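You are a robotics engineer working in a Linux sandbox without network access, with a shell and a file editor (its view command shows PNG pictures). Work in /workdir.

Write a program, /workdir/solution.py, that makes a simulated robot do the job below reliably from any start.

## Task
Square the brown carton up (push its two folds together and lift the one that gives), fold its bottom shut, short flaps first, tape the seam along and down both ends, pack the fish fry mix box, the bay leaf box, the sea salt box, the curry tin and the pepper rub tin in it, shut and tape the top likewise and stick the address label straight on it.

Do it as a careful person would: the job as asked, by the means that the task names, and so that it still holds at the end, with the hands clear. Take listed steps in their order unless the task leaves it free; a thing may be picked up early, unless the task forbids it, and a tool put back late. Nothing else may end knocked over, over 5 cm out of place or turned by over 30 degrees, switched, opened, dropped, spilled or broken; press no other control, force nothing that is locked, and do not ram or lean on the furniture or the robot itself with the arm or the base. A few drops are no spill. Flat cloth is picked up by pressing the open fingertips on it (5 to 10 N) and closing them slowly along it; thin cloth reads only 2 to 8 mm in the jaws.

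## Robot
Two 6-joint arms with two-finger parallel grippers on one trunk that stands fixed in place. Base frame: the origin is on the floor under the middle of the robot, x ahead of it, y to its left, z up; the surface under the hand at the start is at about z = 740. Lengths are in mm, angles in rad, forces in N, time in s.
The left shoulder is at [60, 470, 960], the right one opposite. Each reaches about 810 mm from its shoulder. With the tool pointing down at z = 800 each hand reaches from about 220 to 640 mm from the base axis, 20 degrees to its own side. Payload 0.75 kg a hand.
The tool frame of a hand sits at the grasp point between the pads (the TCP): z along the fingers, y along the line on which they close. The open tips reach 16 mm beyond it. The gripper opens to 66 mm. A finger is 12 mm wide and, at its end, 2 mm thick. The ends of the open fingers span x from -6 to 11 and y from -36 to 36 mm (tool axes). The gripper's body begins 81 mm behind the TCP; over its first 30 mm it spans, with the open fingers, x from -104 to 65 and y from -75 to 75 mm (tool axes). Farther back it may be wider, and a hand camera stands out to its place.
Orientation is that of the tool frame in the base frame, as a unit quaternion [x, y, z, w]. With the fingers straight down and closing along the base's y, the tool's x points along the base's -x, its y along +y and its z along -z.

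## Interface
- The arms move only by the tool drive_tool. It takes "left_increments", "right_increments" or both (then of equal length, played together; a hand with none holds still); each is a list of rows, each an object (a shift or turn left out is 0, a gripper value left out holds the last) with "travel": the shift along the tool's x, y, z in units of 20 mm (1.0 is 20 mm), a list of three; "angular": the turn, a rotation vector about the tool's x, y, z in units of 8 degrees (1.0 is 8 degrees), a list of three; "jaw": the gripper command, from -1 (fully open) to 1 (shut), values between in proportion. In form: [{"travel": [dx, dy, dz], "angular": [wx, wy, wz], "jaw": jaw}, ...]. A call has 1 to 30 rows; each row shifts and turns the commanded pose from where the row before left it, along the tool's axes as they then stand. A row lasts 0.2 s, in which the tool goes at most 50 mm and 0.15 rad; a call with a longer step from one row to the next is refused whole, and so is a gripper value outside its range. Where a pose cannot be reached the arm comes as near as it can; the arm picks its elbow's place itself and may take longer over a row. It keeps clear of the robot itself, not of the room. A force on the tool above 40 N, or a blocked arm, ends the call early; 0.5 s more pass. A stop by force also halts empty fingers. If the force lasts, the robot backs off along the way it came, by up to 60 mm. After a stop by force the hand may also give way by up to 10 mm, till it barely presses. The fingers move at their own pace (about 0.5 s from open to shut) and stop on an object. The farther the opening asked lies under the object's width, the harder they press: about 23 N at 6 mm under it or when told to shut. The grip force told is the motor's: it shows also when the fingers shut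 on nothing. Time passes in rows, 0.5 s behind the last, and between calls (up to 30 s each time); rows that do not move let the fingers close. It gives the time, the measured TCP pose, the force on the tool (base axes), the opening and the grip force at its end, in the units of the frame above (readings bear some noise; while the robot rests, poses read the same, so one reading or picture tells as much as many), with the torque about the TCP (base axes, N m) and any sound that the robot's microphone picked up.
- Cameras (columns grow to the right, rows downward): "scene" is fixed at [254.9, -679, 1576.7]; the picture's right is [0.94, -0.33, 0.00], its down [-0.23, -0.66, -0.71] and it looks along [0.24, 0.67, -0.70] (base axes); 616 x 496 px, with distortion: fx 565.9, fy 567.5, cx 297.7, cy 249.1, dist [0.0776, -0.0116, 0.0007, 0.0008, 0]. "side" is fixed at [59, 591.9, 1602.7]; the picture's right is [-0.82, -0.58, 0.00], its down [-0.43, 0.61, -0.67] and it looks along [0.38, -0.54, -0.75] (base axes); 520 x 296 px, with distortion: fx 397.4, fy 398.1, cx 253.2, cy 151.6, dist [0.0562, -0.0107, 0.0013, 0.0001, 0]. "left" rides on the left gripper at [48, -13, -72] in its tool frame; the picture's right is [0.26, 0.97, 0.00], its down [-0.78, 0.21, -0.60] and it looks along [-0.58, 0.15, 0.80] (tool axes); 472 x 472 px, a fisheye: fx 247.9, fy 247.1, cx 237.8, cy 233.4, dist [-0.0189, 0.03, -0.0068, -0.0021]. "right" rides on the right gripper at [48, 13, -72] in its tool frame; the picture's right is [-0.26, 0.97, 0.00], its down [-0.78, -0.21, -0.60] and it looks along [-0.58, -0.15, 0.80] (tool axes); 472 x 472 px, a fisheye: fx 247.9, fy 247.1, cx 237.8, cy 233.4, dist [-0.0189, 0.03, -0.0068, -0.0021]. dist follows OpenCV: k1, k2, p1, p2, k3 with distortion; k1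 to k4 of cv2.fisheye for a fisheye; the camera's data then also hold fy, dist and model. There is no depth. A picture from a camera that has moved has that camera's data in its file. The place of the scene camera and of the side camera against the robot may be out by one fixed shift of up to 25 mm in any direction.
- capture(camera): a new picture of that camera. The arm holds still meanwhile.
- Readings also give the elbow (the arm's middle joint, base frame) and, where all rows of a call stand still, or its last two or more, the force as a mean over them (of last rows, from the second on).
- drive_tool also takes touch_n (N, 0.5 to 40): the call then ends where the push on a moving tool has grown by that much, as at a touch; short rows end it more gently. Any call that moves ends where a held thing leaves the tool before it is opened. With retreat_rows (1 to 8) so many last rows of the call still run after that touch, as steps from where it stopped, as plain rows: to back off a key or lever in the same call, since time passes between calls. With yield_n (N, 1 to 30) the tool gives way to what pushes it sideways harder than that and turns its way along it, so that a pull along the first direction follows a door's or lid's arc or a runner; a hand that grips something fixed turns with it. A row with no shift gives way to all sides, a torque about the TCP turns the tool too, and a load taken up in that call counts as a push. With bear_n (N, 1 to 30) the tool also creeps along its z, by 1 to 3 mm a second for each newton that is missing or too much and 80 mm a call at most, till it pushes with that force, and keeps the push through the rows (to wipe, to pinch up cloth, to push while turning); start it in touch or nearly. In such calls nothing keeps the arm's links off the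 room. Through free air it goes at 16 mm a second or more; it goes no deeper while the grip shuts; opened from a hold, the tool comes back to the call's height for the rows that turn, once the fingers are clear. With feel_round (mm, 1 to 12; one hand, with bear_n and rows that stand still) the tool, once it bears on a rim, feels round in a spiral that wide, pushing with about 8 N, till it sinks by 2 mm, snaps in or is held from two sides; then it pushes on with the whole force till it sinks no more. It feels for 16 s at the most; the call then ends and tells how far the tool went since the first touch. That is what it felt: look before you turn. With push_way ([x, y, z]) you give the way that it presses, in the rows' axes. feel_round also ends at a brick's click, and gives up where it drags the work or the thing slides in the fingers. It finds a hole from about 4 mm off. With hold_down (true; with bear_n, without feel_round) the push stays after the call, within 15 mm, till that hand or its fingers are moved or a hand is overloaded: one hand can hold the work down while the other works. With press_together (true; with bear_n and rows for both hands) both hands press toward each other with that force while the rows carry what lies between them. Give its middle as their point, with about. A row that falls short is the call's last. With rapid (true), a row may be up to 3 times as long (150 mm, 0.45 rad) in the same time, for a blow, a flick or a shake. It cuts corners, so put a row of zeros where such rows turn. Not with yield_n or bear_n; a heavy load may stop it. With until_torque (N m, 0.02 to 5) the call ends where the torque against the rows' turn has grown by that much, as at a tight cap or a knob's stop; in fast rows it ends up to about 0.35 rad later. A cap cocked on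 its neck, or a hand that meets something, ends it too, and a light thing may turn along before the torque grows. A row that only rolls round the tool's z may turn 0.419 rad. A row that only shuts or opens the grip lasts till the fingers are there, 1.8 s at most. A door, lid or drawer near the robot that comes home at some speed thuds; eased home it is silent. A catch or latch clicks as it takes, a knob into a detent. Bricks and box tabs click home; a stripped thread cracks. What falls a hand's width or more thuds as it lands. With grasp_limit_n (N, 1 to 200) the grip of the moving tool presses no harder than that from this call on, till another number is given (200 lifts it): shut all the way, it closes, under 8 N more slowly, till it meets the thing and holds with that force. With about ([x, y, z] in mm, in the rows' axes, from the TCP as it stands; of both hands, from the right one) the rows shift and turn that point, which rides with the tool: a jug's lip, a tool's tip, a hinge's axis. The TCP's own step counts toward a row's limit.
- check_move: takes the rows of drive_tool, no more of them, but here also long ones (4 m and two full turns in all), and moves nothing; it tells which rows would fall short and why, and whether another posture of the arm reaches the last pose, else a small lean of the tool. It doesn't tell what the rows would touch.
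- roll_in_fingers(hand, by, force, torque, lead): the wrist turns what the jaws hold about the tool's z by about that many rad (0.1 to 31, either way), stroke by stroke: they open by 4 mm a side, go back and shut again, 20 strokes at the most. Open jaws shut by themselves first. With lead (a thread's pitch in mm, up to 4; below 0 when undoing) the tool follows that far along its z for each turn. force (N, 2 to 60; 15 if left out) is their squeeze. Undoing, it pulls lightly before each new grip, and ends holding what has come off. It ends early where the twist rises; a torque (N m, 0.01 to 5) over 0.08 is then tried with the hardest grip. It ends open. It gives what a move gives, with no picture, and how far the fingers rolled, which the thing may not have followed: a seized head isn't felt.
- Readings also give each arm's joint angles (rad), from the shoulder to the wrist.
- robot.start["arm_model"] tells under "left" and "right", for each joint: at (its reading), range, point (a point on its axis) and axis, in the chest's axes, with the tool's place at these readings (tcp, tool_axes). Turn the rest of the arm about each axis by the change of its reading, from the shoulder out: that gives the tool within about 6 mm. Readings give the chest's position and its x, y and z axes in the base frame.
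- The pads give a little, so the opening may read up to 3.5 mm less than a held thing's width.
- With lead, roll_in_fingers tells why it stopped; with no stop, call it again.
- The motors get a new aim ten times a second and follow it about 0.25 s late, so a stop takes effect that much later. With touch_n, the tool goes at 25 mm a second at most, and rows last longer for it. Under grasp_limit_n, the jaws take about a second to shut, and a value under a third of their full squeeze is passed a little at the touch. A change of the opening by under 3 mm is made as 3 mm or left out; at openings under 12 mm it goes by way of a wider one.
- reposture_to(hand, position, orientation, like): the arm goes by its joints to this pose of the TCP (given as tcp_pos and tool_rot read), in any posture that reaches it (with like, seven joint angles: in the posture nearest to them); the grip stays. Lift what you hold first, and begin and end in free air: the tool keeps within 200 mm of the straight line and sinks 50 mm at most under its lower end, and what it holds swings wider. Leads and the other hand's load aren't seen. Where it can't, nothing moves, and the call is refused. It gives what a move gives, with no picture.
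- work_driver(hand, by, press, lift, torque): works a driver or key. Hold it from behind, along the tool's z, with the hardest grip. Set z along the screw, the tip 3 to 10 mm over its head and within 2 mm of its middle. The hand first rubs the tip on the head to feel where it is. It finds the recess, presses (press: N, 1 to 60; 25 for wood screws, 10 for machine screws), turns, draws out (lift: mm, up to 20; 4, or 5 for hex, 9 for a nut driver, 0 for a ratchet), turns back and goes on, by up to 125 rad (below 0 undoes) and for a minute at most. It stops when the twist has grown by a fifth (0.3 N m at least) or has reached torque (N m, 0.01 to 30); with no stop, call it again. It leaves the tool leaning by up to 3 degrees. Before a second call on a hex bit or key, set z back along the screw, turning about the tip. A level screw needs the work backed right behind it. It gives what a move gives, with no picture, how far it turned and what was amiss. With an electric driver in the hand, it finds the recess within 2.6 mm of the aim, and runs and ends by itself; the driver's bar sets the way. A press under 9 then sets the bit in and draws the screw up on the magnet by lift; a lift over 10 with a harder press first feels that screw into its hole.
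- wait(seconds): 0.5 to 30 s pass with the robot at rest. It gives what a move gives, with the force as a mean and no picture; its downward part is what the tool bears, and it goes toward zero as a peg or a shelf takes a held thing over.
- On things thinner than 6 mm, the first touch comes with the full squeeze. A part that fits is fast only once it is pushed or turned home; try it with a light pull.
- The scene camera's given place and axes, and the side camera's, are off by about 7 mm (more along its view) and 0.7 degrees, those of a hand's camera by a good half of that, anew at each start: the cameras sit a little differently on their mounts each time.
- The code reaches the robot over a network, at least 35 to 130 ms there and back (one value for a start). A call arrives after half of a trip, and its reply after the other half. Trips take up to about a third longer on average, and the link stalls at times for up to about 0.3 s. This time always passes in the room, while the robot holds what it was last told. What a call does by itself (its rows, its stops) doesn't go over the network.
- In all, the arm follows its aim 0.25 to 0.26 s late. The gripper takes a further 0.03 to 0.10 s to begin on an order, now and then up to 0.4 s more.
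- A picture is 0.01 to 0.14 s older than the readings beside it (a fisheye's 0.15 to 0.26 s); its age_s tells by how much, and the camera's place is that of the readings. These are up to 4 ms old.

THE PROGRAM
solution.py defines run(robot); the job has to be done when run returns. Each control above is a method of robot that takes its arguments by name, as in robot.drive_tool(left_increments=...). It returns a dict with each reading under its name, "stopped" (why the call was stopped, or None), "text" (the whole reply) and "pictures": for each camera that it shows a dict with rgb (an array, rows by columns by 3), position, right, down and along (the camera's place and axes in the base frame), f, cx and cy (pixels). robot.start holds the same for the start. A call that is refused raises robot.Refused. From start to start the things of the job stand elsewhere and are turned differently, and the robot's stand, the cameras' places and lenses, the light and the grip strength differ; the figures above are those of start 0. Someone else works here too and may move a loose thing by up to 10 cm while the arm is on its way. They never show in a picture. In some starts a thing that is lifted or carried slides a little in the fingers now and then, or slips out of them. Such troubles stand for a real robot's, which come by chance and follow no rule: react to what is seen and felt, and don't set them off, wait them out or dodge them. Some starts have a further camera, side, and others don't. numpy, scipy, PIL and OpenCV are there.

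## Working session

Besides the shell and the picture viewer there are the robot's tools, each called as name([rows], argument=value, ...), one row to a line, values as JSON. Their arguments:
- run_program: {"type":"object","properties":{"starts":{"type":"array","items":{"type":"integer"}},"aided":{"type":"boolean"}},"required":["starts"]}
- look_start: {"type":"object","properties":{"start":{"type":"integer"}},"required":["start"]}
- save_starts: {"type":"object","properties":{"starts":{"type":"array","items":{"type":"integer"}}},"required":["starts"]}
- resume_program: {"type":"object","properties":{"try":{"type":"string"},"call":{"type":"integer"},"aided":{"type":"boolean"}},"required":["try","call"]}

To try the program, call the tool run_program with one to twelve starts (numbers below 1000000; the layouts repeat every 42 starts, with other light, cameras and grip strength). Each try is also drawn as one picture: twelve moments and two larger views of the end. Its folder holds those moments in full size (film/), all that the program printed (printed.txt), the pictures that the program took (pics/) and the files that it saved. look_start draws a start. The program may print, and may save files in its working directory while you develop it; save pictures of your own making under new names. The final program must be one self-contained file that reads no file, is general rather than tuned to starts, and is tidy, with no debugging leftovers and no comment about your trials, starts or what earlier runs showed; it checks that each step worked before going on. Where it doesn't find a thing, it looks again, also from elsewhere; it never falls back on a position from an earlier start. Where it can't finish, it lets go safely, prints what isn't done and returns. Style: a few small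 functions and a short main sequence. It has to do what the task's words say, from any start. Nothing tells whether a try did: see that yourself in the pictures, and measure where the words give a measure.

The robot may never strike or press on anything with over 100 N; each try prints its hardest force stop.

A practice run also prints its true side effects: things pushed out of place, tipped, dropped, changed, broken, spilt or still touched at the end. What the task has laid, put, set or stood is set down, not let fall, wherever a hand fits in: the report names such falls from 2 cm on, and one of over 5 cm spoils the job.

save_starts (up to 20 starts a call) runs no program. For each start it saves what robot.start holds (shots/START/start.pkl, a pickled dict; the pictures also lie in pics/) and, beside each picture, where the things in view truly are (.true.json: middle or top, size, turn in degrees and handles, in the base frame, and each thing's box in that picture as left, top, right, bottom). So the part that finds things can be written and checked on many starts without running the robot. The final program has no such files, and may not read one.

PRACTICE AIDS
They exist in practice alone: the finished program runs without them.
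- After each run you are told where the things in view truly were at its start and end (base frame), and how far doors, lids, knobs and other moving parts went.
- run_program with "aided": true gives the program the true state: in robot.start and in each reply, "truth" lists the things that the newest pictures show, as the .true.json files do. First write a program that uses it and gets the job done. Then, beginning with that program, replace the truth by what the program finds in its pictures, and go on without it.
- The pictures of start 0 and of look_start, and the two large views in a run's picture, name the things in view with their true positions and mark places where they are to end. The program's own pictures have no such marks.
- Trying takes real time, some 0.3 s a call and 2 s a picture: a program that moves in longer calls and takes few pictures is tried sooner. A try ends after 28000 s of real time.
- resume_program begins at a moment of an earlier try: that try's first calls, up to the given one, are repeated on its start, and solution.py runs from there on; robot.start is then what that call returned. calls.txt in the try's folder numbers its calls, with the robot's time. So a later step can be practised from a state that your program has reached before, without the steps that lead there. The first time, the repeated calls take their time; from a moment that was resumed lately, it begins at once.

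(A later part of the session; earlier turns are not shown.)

```bash
cd /workdir && cat src/60_pack* src/70_label* src/90_main* src/dev.py
```

```text
# ---------------------------------------------------------------- packing
# Item frame: origin in the middle of its foot, x along its long side. The gripper only just fits into the box, so it
# leans to reach the far end and tilts to reach the sides; an item is set down on an edge and then lies flat.

FLOOR = -44.5
Item = namedtuple("Item", "name size colour")
Slot = namedtuple("Slot", "x y offset lean tilt")
CURRY, PEPPER = Item("curry tin", (53, 53, 40), ORANGE), Item("pepper rub tin", (53, 53, 40), RED)
BAY, SALT = Item("bay leaf box", (70, 50, 30), GREEN), Item("sea salt box", (70, 45, 35), BLUE)
FISH = Item("fish fry mix box", (115, 55, 40), YELLOW)
ITEMS, TINS = (BAY, FISH, SALT, CURRY, PEPPER), (CURRY, PEPPER)
SLOTS = (Slot(-76, -50, 0, 34, 24), Slot(-10, -54, 0, 13, 24), Slot(66, -51, -22, -4, 24),
         Slot(-48, 42, 14, 19, 19), Slot(62, 42, -16, 0, 19))
HAND_OUTLINE = np.array([(x, side * y, z) for side in (1, -1) for x, y, z in (
    (4, 37, 16), (4, 42, -6), (4, 52, -25), (-30, 76, -77), (25, 76, -77), (-30, 76, -106), (25, 76, -106),
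    (65, 25, -62), (65, 25, -111), (-104, 28, -90), (-104, 28, -132), (0, 30, -200))])


def item_shape(item):
    if item in TINS:
        return Shape(drum(19.5 * Z, 25.8, 39, item.colour), f"the {item.name}", 0.45)
    band = [Face(np.array([0, 20.5, 40.2]), 57.5 * X, 7 * Y, RED)] if item is FISH else []
    return Shape(block(item.size[2] / 2 * Z, item.size, item.colour) + band, f"the {item.name}", 0.45)


def sight_item(views, item, near):
    """The best fit of an item on patches of its colour and size, the nearer to a point the better, or None."""
    grid = np.stack(np.meshgrid(np.arange(200, 820, 4.0), np.arange(60, 640, 4.0), TRAY + item.size[2] - 8), -1)[:, :, 0]
    seen = sum(view.sample(view.likeness(item.colour) * view.tones[..., 3], view.project(grid)) for view in views)
    radius, shape = np.sqrt(item.size[0] * item.size[1]) / 8, item_shape(item)
    response = cv2.GaussianBlur(seen, (0, 0), 0.5 * radius) - 1.3 * cv2.GaussianBlur(seen, (0, 0), 1.5 * radius)
    response *= np.exp(-(np.linalg.norm(grid[..., :2] - near, axis=-1) / 270) ** 4)
    peaks = (response == cv2.dilate(response, np.ones((15, 15)))) & (response >= 0.4 * response.max())
    fits = [match(views, shape, placed(x, y, yaw * DEG, TRAY), (10, 10, 0, 0, 0, 0 if item in TINS else 25))
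            for x, y, _ in grid[peaks][np.argsort(-response[peaks])[:3]] for yaw in range(0, 1 if item in TINS else 360, 90)]
    place, quality = max(fits, key=lambda fit: fit[1], default=(None, 0))
    return place if quality > shape.least else None


def find_items(rig, items, near):
    places, views = {}, []
    for k, (x, y) in enumerate(((340, 330), (450, 300), (400, 200), (420, 450))):
        views += views_from(rig, {rig.left: gaze(np.array([x, y, 1130.0]), (1.7 * x - 150, y, TRAY), np.pi, 0.2)})
        for item in [item for item in items if item not in places and k > 0]:
            place = sight_item(views, item, np.mean([T[:2, 3] for T in places.values()] or [near], axis=0))
            if place is not None:
                places[item] = place
        if len(places) == len(items):
            return places
    raise Failed("not found: " + ", ".join(item.name for item in items if item not in places))


def item_grip(item, slot):
    along = (-np.sin(slot.lean * DEG), 0, -np.cos(slot.lean * DEG))
    return tool(np.array([slot.offset, 0, item.size[2] - 12]), along, -Y, (4, 0, 10))


def room_round(T, obstacles):
    """How far the open hand stays from obstacles, each given by the place of its foot and its size."""
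    return min((abs(apply(inv(place) @ T, HAND_OUTLINE)) - np.multiply(size, (0.5, 0.5, 1))).max(1).min()
               for place, size in obstacles)


def picking_pose(arm, item, place, grip, obstacles):
    """The most upright way to reach an item. Tilted jaws tip it on an edge as they close."""
    def ease(T):
        return min(min(arm.slack(T @ shift(z=z)), 0.1 + 0.02 * room_round(T @ shift(z=z), obstacles)) for z in (0, -45, -90))

    options = []
    for tilts in ((0,), (-8, 8), (-15, 15), (-22, 22)):
        options += [place @ turn(Z, a * DEG) @ shift(z=-0.3 * abs(b)) @ turn(X, b * DEG, (item.size[2] - 14) * Z) @ grip
                    for a in range(0, 360, 15 if item in TINS else 180) for b in tilts]
        best = max(options, key=ease)
        if ease(best) > 0.2:
            break
    return best


def pick(rig, item, guess, grip, obstacles):
    """Take an item and lift it."""
    def hover(place):
        return picking_pose(arm, item, place, grip, obstacles) @ shift(z=-90)

    arm = rig.left
    goal = hover(close_in(rig, arm, item_shape(item), guess, hover)) @ shift(z=90)
    rig.move({arm: goal @ shift(z=-35)})
    rig.settle({arm: goal @ shift(z=-35)}, 2.5)
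    rig.move({arm: goal}, 60)
    rig.settle({arm: goal}, 2)
    rig.grip({arm: 0})
    if abs(arm.opening - item.size[1] + 2) > 5:
        raise Failed(f"the {item.name} is not in the hand")
    rig.move({arm: [shift(z=50) @ goal, shift(z=70) @ goal @ shift(z=-50)]}, 100)


def fetch(rig, item, guess, grip, obstacles):
    """Pick an item. Where it has been moved or slips out of the fingers, look for it again."""
    for _ in range(3):
        try:
            return pick(rig, item, guess, grip, obstacles)
        except Failed as trouble:
            print(f"{trouble}; looking for the {item.name} again")
            rig.grip({rig.left: 66})
            rig.move({rig.left: rig.left.goal @ shift(z=-60)})
            guess = find_items(rig, [item], guess[:2, 3])[item]
    return pick(rig, item, guess, grip, obstacles)


def over_slot(item, slot, height, inward=0.0):
    """Tool pose in the box frame that holds an item over its slot."""
    side, rise = np.sign(slot.y), max(height - 135, 0)
    T = shift(slot.x + 0.3 * rise, slot.y - side * inward, FLOOR + height)
    return T @ turn(X, side * slot.tilt * DEG, (0, -side * item.size[1] / 2, 0)) @ turn(Y, 0.1 * rise * DEG) @ item_grip(item, slot)


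def lower_in(rig, box, item, slot):
    """Lower the held item to the floor of the box. The gripper's rail enters one end after the other, with a sidestep.
    Returns whether it got there."""
    def down(height, inward=0.0):
        return {arm: box @ shift(-slid[0], 0, -slid[2]) @ over_slot(item, slot, height, inward)}

    arm, grip, middle = rig.left, item_grip(item, slot), item.size[2] / 2 * Z
    slid = apply(grip @ inv(held(rig, arm, item_shape(item), grip, (4, 1.5, 4, 2, 6, 2))), middle) - middle
    mouth = 143 + slid[2] - apply(over_slot(item, slot, 0), (25, -75 * np.sign(slot.y), -77))[2]
    rig.move(down(150, 8))
    rig.settle(down(150, 8), 2.5)
    for height, inward in (mouth + 65, 2), (mouth + 30, 0), (mouth + 3, 10), (mouth - 22, 10), (max(mouth - 45, 15), 5):
        rig.move(down(height, inward), 80)
        print("   low", round(height), (arm.pose - down(height, inward)[arm])[:3, 3].round())
        if (arm.pose - down(height, inward)[arm])[2, 3] > 25:
            return False
    for force in 7, 10:
        rig.move(down(-22), 25, touch_n=force)
        print("   set", apply(inv(box), arm.pose[:3, 3]) - apply(inv(box), down(0)[arm][:3, 3]), arm.force)
        if (arm.pose - down(0)[arm])[2, 3] < 8:
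            break
    return True


def set_in(rig, box, item, slot):
    arm = rig.left
    rig.swing({arm: pose((380, 240, 1020), (box @ over_slot(item, slot, 230))[:3, :3])})
    for _ in range(3):
        seen = find_box(rig, box, OPEN, [rig.right])
        box = seen if gap(seen, box)[0] > 10 else box
        rig.swing({arm: box @ over_slot(item, slot, 230)})
        down = lower_in(rig, box, item, slot)
        if down:
            rig.grip({arm: min(item.size[1] + 12, 66)})
        rig.move({arm: [box @ over_slot(item, slot, height) for height in (100, 150, 230)]}, 100)
        if down:
            return box
    raise Failed(f"the {item.name} does not go into the box")


def pack(rig, job):
    places = find_items(rig, ITEMS, (510, 330))
    tins = sorted(TINS, key=lambda tin: -np.linalg.norm(places[tin][:3, 3] - rig.left.shoulder))
    for item, slot in zip((*tins, BAY, FISH, SALT), SLOTS):
        guess = places.pop(item)
        obstacles = [(T, other.size) for other, T in places.items()] + [(job.box, (256, 186, 140))]
        fetch(rig, item, guess, item_grip(item, slot), obstacles)
        job.box = find_box(rig, set_in(rig, job.box, item, slot), OPEN)


# ---------------------------------------------------------------- the label
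# Label frame: origin on the table under its middle, y from the end that overhangs the feeder to the other.

FEEDER, PINCH = 75.0, -45.0
LABEL = Shape([Face(FEEDER * Z, 38 * X, 57 * Y, WHITE)], "the address label", 0.55)
ON_BOX = placed(0, 43, -90 * DEG, 52.5 - FEEDER)


def pinching(label, grip, back=0.0, up=0.0, pitch=42.0):
    """Tool pose that holds the label's end, drawn back and up from a label's place."""
    return label @ shift(0, PINCH - back, FEEDER + up) @ turn(X, -pitch * DEG) @ grip


def label_grip(arm, label, place):
    """The grip that is easiest on the wrist both at the feeder and on the box."""
    def ease(grip):
        poses = [pinching(label, grip, *step) for step in ((0, 0), (70, 80), (130, 60), (130, 200))]
        return min(arm.slack(T) for T in poses + [pinching(place, grip, *step, 27) for step in ((-22, 85), (0, 10), (60, 60))])

    grips = [tool(np.zeros(3), heading((90 + swivel) * DEG), side * Z, (4, 0, 16))
             for swivel in range(-40, 41, 10) for side in (1, -1)]
    return max(grips, key=lambda grip: min(ease(grip), 0.35) + 0.2 * grip[1, 2])


def peel_label(rig, guess, place):
    """Pinch the label's free end and draw it off the feeder. Returns the grip."""
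    arm = rig.right
    label = find(rig, LABEL, guess, [arm])
    grip = label_grip(arm, label, place)
    label = close_in(rig, arm, LABEL, label, lambda at: pinching(at, grip, 70, 80))
    rig.move({arm: pinching(label, grip, 32, 4)}, openings={arm: 36})
    rig.settle({arm: pinching(label, grip, 32)}, 1.5)
    rig.move({arm: pinching(label, grip)}, 40)
    rig.settle({arm: pinching(label, grip)}, 1)
    rig.grip({arm: 0})
    rig.move({arm: [pinching(label, grip, *step) for step in ((5, 14), (40, 22), (80, 30), (130, 60))]}, 60)
    rig.move({arm: pinching(label, grip, 130, 200)})
    return grip


def lay_label(rig, grip, place):
    """Lay the hanging label far end first, and draw the lower finger out from under its near end."""
    def at(*steps):
        return {rig.right: [pinching(place, grip, *step, 27) for step in steps]}

    rig.swing({rig.right: pinching(place, grip, -22, 130, 27)})
    rig.move(at((-22, 85)))
    rig.settle({rig.right: pinching(place, grip, -22, 85, 27)}, 1.5)
    rig.move(at((-22, 62), (-10, 40), (-2, 20), (-2, 12)), 40)
    rig.move(at((-2, 15), (0, 20)), 12, {rig.right: 20})
    rig.move(at((15, 21), (35, 26), (60, 70)), 40)


def rub_down(rig, box):
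    """Press the label on along its middle."""
    def dab(x, up, force):
        return arm.pressing(box @ fingertips(np.array([x, 43, 52.5 + up]), unit(Y - X), 55 * DEG, Z), -force * Z)

    arm = rig.right
    rig.swing({arm: dab(40, 90, 0)}, {arm: 0})
    for x in 40, 0, -40:
        rig.move({arm: [dab(x, 20, 0), dab(x, 0, 2), dab(x, 0, 8), dab(x, 0, 8), dab(x, 22, 0)]}, 60)
    rig.lift(100, arm)


def stick_label(rig, job):
    job.box = find_box(rig, job.box, SHUT)
    lay_label(rig, peel_label(rig, job.label, job.box @ ON_BOX), job.box @ ON_BOX)
    rub_down(rig, job.box)
    place = find(rig, LABEL, job.box @ ON_BOX, rig.arms)


# ---------------------------------------------------------------- the job

def look_round(rig, job):
    job.flat = calibrate(rig, find_flat(rig, placed(400, -100, -90 * DEG)))
    job.spot = np.array([np.clip(apply(job.flat, (-85, 0, 0))[0] + 70, 365, 415), -100])
    job.label = placed(*apply(job.flat, (-85, 0, 0))[:2] + (260, -395), -88 * DEG)
    job.gun = job.gun_home = find(rig, GUN, placed(*apply(job.flat, (-85, 0, 0))[:2] + (18, -400), 0), [rig.right])


def make_room(rig, job):
    job.gun = slide_gun(rig, job.gun, parking_place(rig.right, job.flat, job.gun))


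def fold_shut(rig, job):
    fold_flaps(rig, job.box)
    box = find_box(rig, job.box, FOLDED)
    job.box = carry_box(rig, box, placed(min(job.spot[0], 400), -125 if box[2, 3] > TOP_UP else -100, 143 * DEG, box[2, 3]), FOLDED)


def tape_shut(rig, job):
    shut_long_flaps(rig, job.box)
    job.box = find_box(rig, job.box, SHUT, [rig.right])
    hold = tape_seam(rig, job.box, take_gun(rig, job.gun))
    lay_gun(rig, hold, job.gun)


def set_upright(rig, job):
    box = turn_over(rig, find_box(rig, job.box, SHUT), job.spot + (0, 20))
    job.box = carry_box(rig, box, placed(360, -38, 106 * DEG, TOP_UP), OPEN)


def fold_top(rig, job):
    prefold(rig, find_box(rig, job.box, OPEN))
    job.box = find_box(rig, job.box, CREASED)
    fold_shut(rig, job)


def put_gun_back(rig, job):
    slide_gun(rig, job.gun, job.gun_home)


STEPS = (("looking round", look_round),
         ("making room", make_room),
         ("squaring the carton up", square_up),
         ("folding the bottom shut", fold_shut),
         ("taping the bottom", tape_shut),
         ("turning the carton over", set_upright),
         ("packing", pack),
         ("folding the top shut", fold_top),
         ("taping the top", tape_shut),
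         ("sticking the label on", stick_label),
         ("putting the tape gun back", put_gun_back))

# ---- DEV HARNESS
import pickle, base64, time, traceback
np.set_printoptions(precision=1, suppress=True, linewidth=200)
class Tap:
    def __init__(s, robot, n0=0, offset=np.zeros(3)):
        s.offset=offset; s.r=robot; s.n=n0; s.start=robot.start; s.Refused=robot.Refused; s.truth={}; s.t=robot.start.get('time_s'); s.keep(robot.start); s.log=[]
    def keep(s, rep):
        s.now={t['name']:{k:(np.round(np.add(v,s.offset),1).tolist() if k in('centre','pivot','handles','top') and len(v) else v) for k,v in t.items()} for t in rep.get('truth',[])}
        s.truth.update(s.now); s.t=rep.get('time_s',s.t)
    def __getattr__(s, name):
        def f(**kw):
            rep=getattr(s.r,name)(**kw); s.n+=1; s.keep(rep)
            s.log.append((s.n,name,{k:v for k,v in rep.items() if k not in('pictures','text')}))
            if rep.get('stopped') and 'as was asked' not in rep['stopped']: print('  [%d] STOPPED'%s.n, rep['stopped'][:75])
            extra=[l for l in rep.get('text','').split('\n') if l and not l.startswith(('time_s','left_','right_','chest','taken','left joints','right joints','stopped','stops so far')+(() if globals().get('HEAR') else ('heard: rip',)))]
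            if extra: print('  [%d]'%s.n, ' | '.join(extra)[:260])
            return rep
        return f
def save(rig, job, tag=''):
    st=dict(arms={a.name:{k:v for k,v in a.__dict__.items()} for a in rig.arms}, rig={k:v for k,v in rig.__dict__.items() if k not in('robot','reply','left','right','arms')}, job=dict(job.__dict__), truth=rig.robot.truth, offset=rig.robot.offset)
    pickle.dump(st,open('state_%d.pkl'%rig.robot.n,'wb')); print('== CHECKPOINT',tag,'call',rig.robot.n,'t',rig.robot.t)
class Bag: pass
_play=Rig.play; SLACK={}
def _p(s,aims,*a,**k):
    import sys
    f=sys._getframe(1)
    while f.f_code.co_name in('move','swing','settle','grip','lift','go'): f=f.f_back
    for arm,way in aims.items():
        key=f.f_code.co_name+arm.name[0].upper(); v=(round(float(min(arm.slack(T) for T in way)),2),s.robot.n); SLACK[key]=min(v,SLACK.get(key,v))
    return _play(s,aims,*a,**k)
Rig.play=_p
def boot(robot):
    if STATE is None: return Rig(Tap(robot)), (Job() if 'Job' in globals() else Bag())
    st=pickle.loads(base64.b64decode(STATE)); tap=Tap(robot,CALL0,st['offset']); tap.truth={**st['truth'],**tap.truth}
    rig=object.__new__(Rig); rig.robot=tap; rig.reply=robot.start; rig.sounds=[]
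    for n in('left','right'):
        a=object.__new__(Arm); a.shut=False; a.__dict__.update(st['arms'][n]); setattr(rig,n,a)
    rig.arms=(rig.left,rig.right); rig.__dict__.update(st['rig']); job=Job() if 'Job' in globals() else Bag(); job.__dict__.update(st['job'])
    return rig, job
def true_place(rig,name):
    t=rig.robot.truth[name]; return placed(*t['centre'][:2],t['yaw']*DEG)
def tell(rig,tag=''):
    T=rig.robot.now; c=T.get('brown carton',{})
    ab=lambda n:''.join(w[0] for w in n.split()[2:]).upper()
    print('[%d] %s'%(rig.robot.n,tag),'C',c.get('centre'),c.get('yaw'),c.get('tilt'),' '.join('%s=%d'%(ab(n),t['now']) for n,t in sorted(T.items()) if 'now' in t and n.startswith('brown') and abs(t['now'])>=1),
          '| L',rig.left.pose[:3,3].round().astype(int),rig.left.force.round().astype(int),round(rig.left.opening),'R',rig.right.pose[:3,3].round().astype(int),rig.right.force.round().astype(int),round(rig.right.opening))
def snap(rig,*cams):
    return [rig.look(c) for c in (cams or ('scene',))]
def run(robot):
    import contextlib
    with open('out.txt','w') as f, contextlib.redirect_stdout(f):
        rig,job=boot(robot); RIG.append(rig)
        try: experiment(rig,job)
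        except Exception: flaps(rig,'FAILED'); print('\n'.join(l for l in traceback.format_exc().split('\n')[3:] if not l.startswith('    ')).replace('File "','').replace('solution.py",','')[-600:])
        save(rig,job,'end'); print('min slack',{k:v for k,v in SLACK.items() if v[0]<0.15})
    pickle.dump(rig.robot.log,open('log.pkl','wb')); pickle.dump(SHOTS,open('shots.pkl','wb'))
def flaps(rig,t=''):
    T=rig.robot.now; c=T.get('brown carton',{})
    ab=lambda n:''.join(w[0] for w in n.split()[2:]).upper()
    print(rig.robot.n,t,'C',c.get('centre'),c.get('yaw'),c.get('tilt'),' '.join('%s=%.0f'%(ab(n),v['now']) for n,v in sorted(T.items()) if 'now' in v and n.startswith('brown') and abs(v['now'])>=1 and ab(n) not in('BW','RW')))
def track(rig,box,fn,goals,t='',**kw):
    w=path(goals); print('    slack',[round(float(min(a.slack(T) for T in w[a])),2) for a in w],end=' ')
    rig.move(w,**kw); flaps(rig,t)
def true_box(rig,guess):
    T=rig.robot.now; up='bottom' if guess[2,3]>830 else 'top'; P={}; A=[]; c=[]
    for w in('front','back','left','right'):
        t=T.get('brown carton %s %s flap'%(w,up))
        if t:
            p=np.array(t['pivot'],float); P[w]=p; long=w in('front','back'); a=unit(np.array(t['axis'])*(1,1,0)); n=np.cross(Z,a); n*=np.sign(n@(p-guess[:3,3]))
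            c.append(p-n*(87 if long else 122))
            a=a if long else n
            A+=[a*np.sign(a@guess[:3,0])]*(100 if long else 1)
    if not A: print('   no flap in truth',list(T)); return guess
    m=np.mean(c,0)
    for u,v in(('left','right'),('front','back')):
        if u in P and v in P: m=(P[u]+P[v])/2
    a=np.mean(A,0); return placed(m[0],m[1],np.arctan2(a[1],a[0]),guess[2,3])
def true_hold(rig,H):
    """tool pose in the gun frame, from truth"""
    g=rig.robot.now.get('red tape gun'); R=rig.right
    if not g: print('   no gun in truth'); return H
    Ge=R.pose@inv(H); c=apply(inv(Ge),g['centre']); h=apply(inv(Ge),g['handles'][0])
    a,b=unit([94.2,16.6,0]),unit(c-h); Q=rot(unit(np.cross(a,b)+1e-9)*np.arccos(np.clip(a@b,-1,1)))
    return inv(pose(c-Q@(29*Z),Q))@H
SHOTS=[]
def keep(rig,tag,views,**more):
    SHOTS.append(dict(tag=tag,n=rig.robot.n,views=[{k:x for k,x in v.__dict__.items() if k not in('smooth','tones','colours')} for v in views],truth=dict(rig.robot.now),**more))
def fmt(T): return '(%.0f %.0f %.0f)'%(T[0,3],T[1,3],yaw_of(T)/DEG)
_cal=calibrate
def calibrate(rig,flat):
    F=_cal(rig,flat); t=rig.robot.truth.get('brown carton')
    if t: rig.robot.offset=np.r_[apply(F,(-85,0,0))[:2]-t['centre'][:2],0]; print('offset',rig.robot.offset,'yaw',round(yaw_of(F)/DEG-t['yaw'],1),'first guess off',(flat-F)[:2,3])
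    return F
def true_item(rig,i):
    t=rig.robot.truth[i.name]; return placed(*t['centre'][:2],t['yaw']*DEG,t['centre'][2]-i.size[2]/2)
def packed(rig,box):
    print('   packed',[(i.name[:4],apply(inv(box),t['centre']).round().astype(int).tolist(),round(wrap(t['yaw']*DEG-yaw_of(box),np.pi)/DEG),t['tilt']) for i in ITEMS for t in[rig.robot.now.get(i.name)] if t and abs(apply(inv(box),t['centre'])[:2]).max()<125])
RIG=[]; QUAL=[]
_match=match
def match(*a,**k):
    r=_match(*a,**k); QUAL.append(round(float(r[1]),2)); return r
_lying=lying
def lying(views,shape,guess):
    rig=RIG[0]; QUAL.clear(); T=_lying(views,shape,guess); name=shape.name[4:]; t=rig.robot.now.get({'tape gun':'red tape gun'}.get(name,name)); B=None
    if name=='box' and rig.robot.now: B=true_box(rig,guess)
    elif t: B=placed(*t['centre'][:2],t['yaw']*DEG)
    keep(rig,name,views,guess=guess,found=T,true=B)
    text='%s %s->%s q%s'%(name,fmt(guess),T is not None and fmt(T),QUAL)+(' err %s'%np.r_[(T-B)[:2,3],wrap(yaw_of(T)-yaw_of(B),np.pi)/DEG*(name[-3:]!='tin')].round().astype(int) if T is not None and B is not None else '')
    if name=='box':
        flaps(rig,text)
        if T is not None and guess[2,3]<830 and abs(yaw_of(T)/DEG-106)<12: packed(rig,T)
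    else: print(rig.robot.n,text)
    return T
_held=held
def held(rig,arm,shape,hold,spread):
    _look=Rig.look; got=[]
    def look(s,c): got.append(_look(s,c)); return got[-1]
    Rig.look=look; QUAL.clear(); H=_held(rig,arm,shape,hold,spread); Rig.look=_look; keep(rig,'held '+shape.name[4:],got,guess=hold,found=H,tool=arm.pose)
    d=hold@inv(H); p=ROLLER if shape is GUN else 20*Z
    if shape is not GUN or np.abs(apply(d,p)-p).max()>6: print(rig.robot.n,'held',shape.name[4:],'moved',(apply(d,p)-p).round().astype(int),(rotvec(d)/DEG).round().astype(int),QUAL)
    return H
_views_from=views_from; LAST=[]
def views_from(rig,goals):
    v=_views_from(rig,goals); LAST.append(v); return v
def steps(rig,job,first,last):
    for k,(name,step) in list(enumerate(STEPS))[first:last+1]:
        step(rig,job); save(rig,job,'%d %s'%(k,name))
def trace_taping():
    _go=Taping.go
    def go(s,*p,**k):
        n=s.stuck; _go(s,*p,**k); rig=s.rig; Ht=true_hold(rig,s.hold); G=inv(s.box)@s.arm.pose@inv(Ht); q=p[-1]; c=rig.robot.now.get('brown carton',{})
        print(rig.robot.n,np.round(q[:3]).astype(int),'F%d'%(np.abs(q[3]).max() if len(q)>3 else 0),'true',apply(G,ROLLER).round().astype(int),'rot',(rotvec(s.hold@inv(Ht))/DEG).round().astype(int)[1:],'sl %.1f'%s.arm.slack(s.goal(*q)),'RIP %d'%s.stuck if s.stuck>n else '')
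    Taping.go=go
```

```bash
cd /workdir && cat tools/dry.py tools/dry_more.py tools/build.py tools/ed.py tools/sum.py exp/all.py; diff src_bak_097/35_find.py src/35_find.py | head -150
```

```text
import os; os.environ['OMP_NUM_THREADS']=os.environ['OPENBLAS_NUM_THREADS']='1'
# dry run over all layouts: slack per function
import sys,io,contextlib
exec(open('/workdir/tools/lay.py').read().split("if __name__")[0]); exec(open('/workdir/tools/clear.py').read())
class Dry:
    Refused=RuntimeError
    def __init__(s,n): s.start=Fake(n).start; s.n=0; s.t=0
class Bag: pass
SL={}; HIT={}; WHY={}; HP=hand_pts(66)[::5]; cur=[0]; KO={}
def play(s,aims,openings=None,**o):
    f=sys._getframe(1)
    while f.f_code.co_name in('move','swing','settle','grip','lift','go','<lambda>','views_from','looks','find','find_box','close_in'): f=f.f_back
    for arm,way in aims.items():
        key=f.f_code.co_name+':%d'%f.f_lineno+arm.name[0].upper(); qs=[arm.solve(T) for T in [arm.aim]+way]
        v=min(arm.slack(T) for T in way)
        if all(q is not None for q in qs) and np.abs(np.diff(qs,axis=0)).max()>.6: v=min(v,-0.5)
        if v<0.15:
            q=arm.solve(min(way,key=arm.slack)); WHY[key,cur[0]]='far' if q is None else ['-1','-2','-3','-4','-5','-6','+1','+2','+3','+4','+5','+6','elb','wr'][np.argmin(np.r_[q-LOW,HIGH-q,q[2]-.4,q[4]-.2])]
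        SL.setdefault(key,{}); SL[key][cur[0]]=min(v,SL[key].get(cur[0],9))
        c=min(min(np.maximum(p[:,0]-172,p[:,2]-836).min(),p[p.shape[0]//2:,2].min()-740) for p in [apply(T,HP) for T in way[::2]])
        KO.setdefault(key,{}); KO[key][cur[0]]=min(c,KO[key].get(cur[0],999))
        for nm,t in LAY[cur[0]].items():
            if (nm.endswith(('box','tin','board','tray')) and not key.startswith(('pick',)) and not key.startswith('_g:4L')) or nm=='address label' and 'label' not in key:
                h=np.array(t['size'])/2; O=placed(*t['centre'][:2],t['yaw']*DEG,t['centre'][2]); lo,hi=(-h,h) if nm!='address label' else ((-66,-57,-75),(66,105,0))
                for T in way[::2]+way[-1:]:
                    if np.linalg.norm((T-O)[:3,3])<380:
                        c=sd_box(apply(T,HP),O,lo,hi).min()
                        if c<10: HIT.setdefault(key,{}); HIT[key][cur[0],nm[:6]]=min(round(c),HIT[key].get((cur[0],nm[:6]),99))
        if BOX[0] and sys._getframe(1).f_code.co_name=='swing':
            Q=hand_pts(max(arm.opening,22))[::4]
            if key.startswith('set_in') and arm.name=='left': Q=np.vstack([Q,apply(inv(item_grip(f.f_locals['item'],f.f_locals['slot'])),item_shape(f.f_locals['item']).points[::4])])
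            if key.startswith(('tape_seam','lay_gun')) and arm.name=='right': Q=np.vstack([Q,apply(inv(WORK_GRIP),np.vstack([GUN.points[::9],ROLLER+(0,0,29),ROLLER-(0,0,29)]))])
            c=min(sd_box(apply(T,Q),*b).min() for T in way for b in BOX[0].values())
            if c<12: HIT.setdefault(key,{}); HIT[key][cur[0],'BOX']=min(round(c),HIT[key].get((cur[0],'BOX'),99))
        arm.aim=arm.read=way[-1]; arm.q=qs[-1] if qs[-1] is not None else arm.q
        if openings and arm in openings: arm.opening=max(openings[arm],22)
    s.robot.t+=0.2*len(way)+0.7
    s.sounds+=['rip','snap']
    if 'touch_n' in o: arm.aim=arm.read=shift(z=15)@arm.aim
    return 'touch_n' in o
Rig.play=play; Rig.note=lambda s,r:None; Rig.look=lambda s,c:None; Dry.wait=lambda s,**k:None
BOX=[None]
def lying(views,shape,g):
    n=shape.name[4:]
    if n=='tape gun' and not hasattr(lying,'seen'): lying.seen=1; return g@placed(*np.random.uniform(-40,40,2),np.random.uniform(-25,25)*DEG,0)
    if n=='address label' and abs(g[2,3]-740)<1: return P(cur[0],n)
    return g
_find_box=find_box
def find_box(rig,g,fl,arms=None):
    BOX[0]=carton_boxes(g,fl[:2],fl[2:],85*(g[2,3]>830)); return _find_box(rig,g,fl,arms)
def find_flat(rig,g):
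    next(looks(rig,g[:3,3],rig.arms)); return P(cur[0],'brown carton')@shift(85)
def calibrate(rig,f): return f
def held(rig,arm,shape,H,spread): return H
def fold_span(rig): return 403
_pr=print
def print(*a,**k):
    if not str(a[0]).startswith("   "): _pr(*a,**k)
for _f in glob.glob('/workdir/tools/dry_more.py'): exec(open(_f).read())
N=[int(a) for a in sys.argv[1:]] or [n for n in range(42) if n!=18]
ERR={}
def one(n):
    cur[0]=n; np.random.seed(n); rig=Rig(Dry(n)); job=Bag()
    try:
        for name,step in STEPS: step(rig,job)
    except Failed as e: ERR.setdefault(name,[]).append((n,str(e)[4:]))
    return SL,KO,HIT,WHY,ERR,rig.robot.t
import multiprocessing as mp
with mp.get_context('fork').Pool(maxtasksperchild=1) as pool: R=pool.map(one,N,1)
for r in R:
    for D,d in zip((SL,KO,HIT),r):
        for k,v in d.items(): D.setdefault(k,{}).update(v)
    WHY.update(r[3])
    for k,v in r[4].items(): ERR.setdefault(k,[]).extend(v)
for k,v in ERR.items(): print(k,len(v),v[:3])
print('time',round(R[-1][-1]))
for k,v in SL.items():
    bad={n:'%.2f %s'%(x,WHY[k,n]) for n,x in sorted(v.items(),key=lambda t:t[1]) if x<0.15}; ko={n:round(float(x)) for n,x in sorted(KO[k].items(),key=lambda t:t[1]) if x<12}
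    if bad or ko: print(k,len(bad),dict(list(bad.items())[:4]),'keep-out',len(ko),dict(list(ko.items())[:3]))
for k,v in HIT.items(): print('near',k,dict(sorted(v.items(),key=lambda t:t[1])[:3]))
def sight_item(views,i,near): t=LAY[cur[0]][i.name]; return placed(*t['centre'][:2],t['yaw']*DEG,TRAY)
_grip=Rig.grip
def _g(s,o,**k):
    r=_grip(s,o,**k); f=sys._getframe(1)
    if f.f_code.co_name=='pick': s.left.opening=f.f_locals['item'].size[1]-2; LAY[cur[0]].pop(f.f_locals['item'].name)
    return r
Rig.grip=_g
#!/usr/bin/env python3
# build.py [exp/file.py [run_dir call]]  -> solution.py  (no args: final program)
import sys,glob,base64
src=''.join(open(f).read() for f in sorted(glob.glob('/workdir/src/[0-9]*.py')))
if len(sys.argv)>1:
    st='None';c=0
    if len(sys.argv)>2:
        c=int(sys.argv[3]); st=repr(base64.b64encode(open(f'/workdir/runs/{sys.argv[2]}/state_{c}.pkl','rb').read()).decode())
    src+=open('/workdir/src/dev.py').read()+f'\nSTATE={st}\nCALL0={c}\n'+open(sys.argv[1]).read()
compile(src,'s','exec'); open('/workdir/solution.py','w').write(src)
def sub(f,a,b,n=1):
    f='/workdir/src/'+f if '/' not in f else f
    s=open(f).read(); assert s.count(a)>=1,(f,a); open(f,'w').write(s.replace(a,b) if n==0 else s.replace(a,b,n))
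def cut(f,a,b,new=''):
    """replace from the start of a up to (not including) b; b None = to the end"""
    f='/workdir/src/'+f if '/' not in f else f
    s=open(f).read(); i=s.index(a); j=len(s) if b is None else s.index(b,i+1); open(f,'w').write(s[:i]+new+s[j:])
#!/usr/bin/env python3
# summary of the newest run (or run number): steps done, odd lines, last lines before a failure
import sys,glob,re,os
a=[x for x in sys.argv[1:] if not x.startswith('-')]; N=int(([x[1:] for x in sys.argv[1:] if x.startswith('-')] or [6])[0])
n=a[0] if a else sorted(os.listdir('/workdir/runs'))[-1][:3]
for d in sorted(glob.glob('/workdir/runs/%s*'%n)):
    t=''.join(open(f).read() for f in(d+'/out.txt',d+'/printed.txt') if os.path.exists(f)); L=[re.sub(' +',' ',l.replace('np.float64','').replace('.0,',',').replace('.0]',']'))[:230] for l in t.split('\n') if l.strip()]
    print('##',d[14:],' '.join('%s@%s'%m for m in re.findall(r'CHECKPOINT (\d+|end).* call (\d+)',t)))
    k=[i for i,l in enumerate(L) if 'FAILED' in l[:14]]; k=k[0] if k else len(L)
    for i,l in enumerate(L):
        if 'CHECKPOINT' in l or l=='min slack {}': continue
        if (k<len(L) and i>=k-N) or l.startswith((' [','min slack')) and 'heard: snap' not in l or 'None' in l or 'False' in l or 'again' in l or l.startswith('!'): print('  ',l)
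def experiment(rig,job):
    steps(rig,job,0,99)
35c35
<     return [rig.look(arm) for arm in goals]
---
>     return {arm: rig.look(arm) for arm in goals}
47c47
<             yield views
---
>             yield list(views.values())
52c52,53
<     fits = [match(views, shape, guess, (far, far, 0, 0, 0, askew)) for far, askew in ((12, 6), (12, 55), (55, 18))]
---
>     fits = [match(views, shape, guess, (far, far, 0, 0, 0, askew * shape.turned))
>             for far, askew in ((12, 6), (20, 55), (55, 18))]
68a70,85
> def check_flaps(rig, guess, flaps, raised, arms):
>     """Find the box, whose flaps must fit clearly better than with either long one standing at `raised`."""
>     def fit(angles):
>         places = np.array([box @ shift(*offset) for offset in RANDOM.normal(0, 3, (60, 3))])
>         return fit_of(views, box_shape(box, angles, range(4, 8)), places, 2).max()
> 
>     for views in looks(rig, guess[:3, 3], arms):
>         box = lying(views, box_shape(guess, flaps), guess)
>         if box is not None:
>             ratio = max(fit((*flaps[:2], raised, flaps[3])), fit((*flaps[:3], raised))) / fit(flaps)
>             print("   flaps", flaps, round(ratio, 2))
>             if ratio < 0.92:
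>                 return box
>     raise Failed("the flaps are not down")
> 
> 
83,84c100,118
< def close_in(rig, arm, shape, guess, hover):
<     """Look at a thing from where the hand sets out to take it (`hover` of its place), and follow it if it has moved."""
---
> def check_still(rig, shape, place, arms):
>     """Look from where the hands are whether a thing has been moved while they were on their way."""
>     views = [rig.look(arm) for arm in arms]
>     here, quality = match(views, shape, place, (4, 4, 0, 0, 0, 2))
>     seen, better = match(views, shape, place, (50, 50, 0, 0, 0, 12))
>     print("   still", shape.name, round(quality, 2), round(better, 2), round(gap(seen, place)[0]))
>     if better > max(1.3 * quality, shape.least) and not near(seen, place, 18, 8):
>         raise Failed(f"{shape.name} has been moved")
> 
> 
> def reach_box(rig, box, flaps, goals, openings):
>     """Take the hands through goals that end close to the box."""
>     rig.swing(goals[0], openings)
>     rig.move(path(goals))
>     check_still(rig, box_shape(box, flaps), box, goals[0])
> 
> 
> def close_in(rig, arm, shape, guess, far, close, opening=66):
>     """Look at a thing from `far` and from `close` (tool poses in its frame), and follow it if it has been moved."""
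86,88c120,127
<         place = lying(views_from(rig, {arm: hover(guess)}), shape, guess)
<         if place is not None and gap(place, guess)[0] < 25:
<             return place
---
>         place = lying(list(views_from(rig, {arm: guess @ far}).values()), shape, guess)
>         if place is not None and near(place, guess, 25, 25):
>             rig.move({arm: place @ close}, openings={arm: opening})
>             rig.settle({arm: place @ close}, 2)
>             guess, place = place, lying([rig.look(arm)], shape, place)
>             if place is not None and near(place, guess, 12, 8):
>                 return place
>             rig.move({arm: guess @ far})
```

```bash
cd /workdir && sed -n '/^def stand_up/,$p' src_bak_097/40_square.py | tail -32; sed -n '/^def carry_box/,/^def on_corners/p' src_bak_097/48_carry.py; tail -8 src_bak_097/48_carry.py; sed -n '/^def tape_seam/,$p' src_bak_097/50_gun.py; sed -n '/^def slide_gun/,/^def take_gun/p' src_bak_097/50_gun.py; cat tools/lay.py; nproc; ls runs | tail -12
```

```text
        tilts = tilts_for(frame) - np.interp(roll, [60, 90], [0, 8])
        return at_folds(rig, frame @ shift(z=z) @ turn(X, -roll * DEG), span_at(opening), 0, lean, tilts, force)

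    def upright(t, opening, force):
        frame = spot @ turn(Z, 40 * t * DEG) @ shift(z=182) @ turn(X, -90 * DEG)
        goals = at_folds(rig, frame, span_at(opening), 0, (90 - 22 * t, 90 + 22 * t), -12 - 14 * t, force, 14)
        return {**goals, rig.right: shift(z=-38 * t) @ goals[rig.right]}

    slide = [at_folds(rig, T, 407, (22, 58), (31, 23), tilts_for(T), 9) for T in (between(line, spot, t) for t in (0.3, 0.6))]
    steps = ((0.8, 0, 85, 28, 50, 7), (1, 0, 125, 34, 75, 6), (1, 0, 150, 40, 90, 5.5), (1, 22, 175, 44, 90, 5),
             (1, 45, 190, 48, 90, 5), (1, 68, 190, 53, 90, 4.5), (1, 90, 185, 58, 90, 4))
    rig.move(path(slide), 70)
    rig.move(path([rising(*step) for step in steps]), 110)
    rig.move(path([upright(t, 60 + 12 * t, 4) for t in np.linspace(0, 1, 6)]), 100, {arm: 14 for arm in rig.arms})
    rig.move(path([upright(1, opening, 2.5) for opening in np.linspace(78, 132, 7)]), 90)
    rig.move(path([upright(1, opening, 0) for opening in (120, 105, 90, 75, 60)]), 80)
    rig.move({arm: shift(z=1030 - arm.goal[2, 3]) @ arm.goal @ shift(z=-30) for arm in rig.arms})
    return placed(*spot[:2, 3], 95 * DEG, BOTTOM_UP)


def square_up(rig, job):
    for _ in range(4):
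        job.flat = find_flat(rig, job.flat)
        line = job.flat @ shift(y=GRIP_LINE)
        if crack_open(rig, line):
            box = find_box(rig, stand_up(rig, line, placed(*job.spot, -90 * DEG)), OPEN)
            prefold(rig, box)
            job.box = find_box(rig, box, CREASED)
            return
        print("the carton has not opened; trying again")
        rig.move(path([at_folds(rig, line, span, z, 18, tilts_for(line)) for span, z in ((400, 16), (425, 20), (425, 120))]), 80)
    raise Failed("the carton does not open")
def carry_box(rig, box, to, flaps):
    """Clamp the box between its end walls and set it down at another place."""
    rig.swing(on_end_walls(rig, shift(z=50) @ box, 80), {arm: 0 for arm in rig.arms})
    rig.move(path([on_end_walls(rig, box, 50), on_end_walls(rig, box, 12)]))
    rig.move(on_end_walls(rig, box, 0, 7), 40)
    lifted = [shift(z=15) @ between(box, to, t) for t in np.linspace(0, 1, 7)]
    rig.move(path([on_end_walls(rig, T, 0, 7) for T in lifted + [to]]), 80)
    rig.move(path([on_end_walls(rig, to, 12), on_end_walls(rig, to, 50), on_end_walls(rig, shift(z=50) @ to, 80)]), 100)
    return find_box(rig, to, flaps)


def on_corners(rig, box, room=0.0, force=0.0):
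        way.append(pose(np.r_[box[:2, 3] + t * (spot - box[:2, 3]), height], R) @ shift(z=-PIVOT))
    rig.swing(on_corners(rig, shift(z=130) @ box, 70), {arm: 66 for arm in rig.arms})
    rig.move(path([on_corners(rig, box, 60), on_corners(rig, box, 10)]))
    rig.move(on_corners(rig, box, 0, 8), 40)
    rig.move(path([on_corners(rig, T, 0, 8) for T in way]), 100)
    rig.move(path([on_corners(rig, way[-1], 12), on_corners(rig, way[-1], 60),
                   on_corners(rig, shift(z=130) @ way[-1], 70)]), 100)
    return find_box(rig, placed(*spot, 72 * DEG, TOP_UP), OPEN)
def tape_seam(rig, box, hold):
    """Run the tape up one end wall, along the seam and down the other, while the left hand holds the box."""
    left, taping = rig.left, Taping(rig, box, hold)
    rig.swing({rig.right: taping.goal(-175, 90, 110)})
    taping.along_wall(-1, 110)
    taping.go((-146, 78, 100), speed=80)
    taping.along_roof(0, 5)
    rig.lift(60, left, speed=60)
    rig.swing({left: shift(z=60) @ beside_seam(box, left, 0)}, {left: 0})
    rig.move({left: [shift(z=20) @ beside_seam(box, left, 0), beside_seam(box, left, 9)]}, 80)
    taping.along_roof(5, 12)
    taping.go((135, 82, 60), (150, 65, 35), speed=80)
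    taping.along_wall(1, 35)
    taping.cut()
    taping.go((150, 190, 80), (-100, 190, 90), speed=150)
    rig.lift(120, left)
    return taping.hold
def slide_gun(rig, guess, to):
    """Slide the lying gun over the table."""
    arm, gun = rig.right, grasp_gun(rig, guess, TOP_GRIP)
    rig.move({arm: [shift(z=3) @ between(gun, to, t) @ TOP_GRIP for t in np.linspace(0.2, 1, 5)]}, 80)
    rig.grip({arm: 56})
    rig.lift(200, arm)
    return to


def take_gun(rig, guess):
exec(open('/workdir/tools/lib.py').read())
LAY=pickle.load(open('/workdir/layouts2.pkl','rb'))
def P(n,name):
    t=LAY[n].get(name)
    return None if t is None else placed(*t['centre'][:2],t['yaw']*DEG)
if __name__=='__main__':
  for n in range(42):
    f=lambda k:(lambda t:'%4d %4d %4d'%(*t['centre'][:2],t['yaw']) if t else ' '*14)(LAY[n].get(k))
    print('%2d'%n,'C',f('brown carton'),'| G',f('red tape gun'),'| L',f('address label'),'| T',f('seasoning board'))
  print(sorted({k for n in range(42) for k in LAY[n] if not k.startswith('brown')}))
2
089_start103
090_start103
091_start103
092_start103
093_start110
094_start110
095_start103
095_start110
095_start113
095_start119
096_start103
097_start103
```

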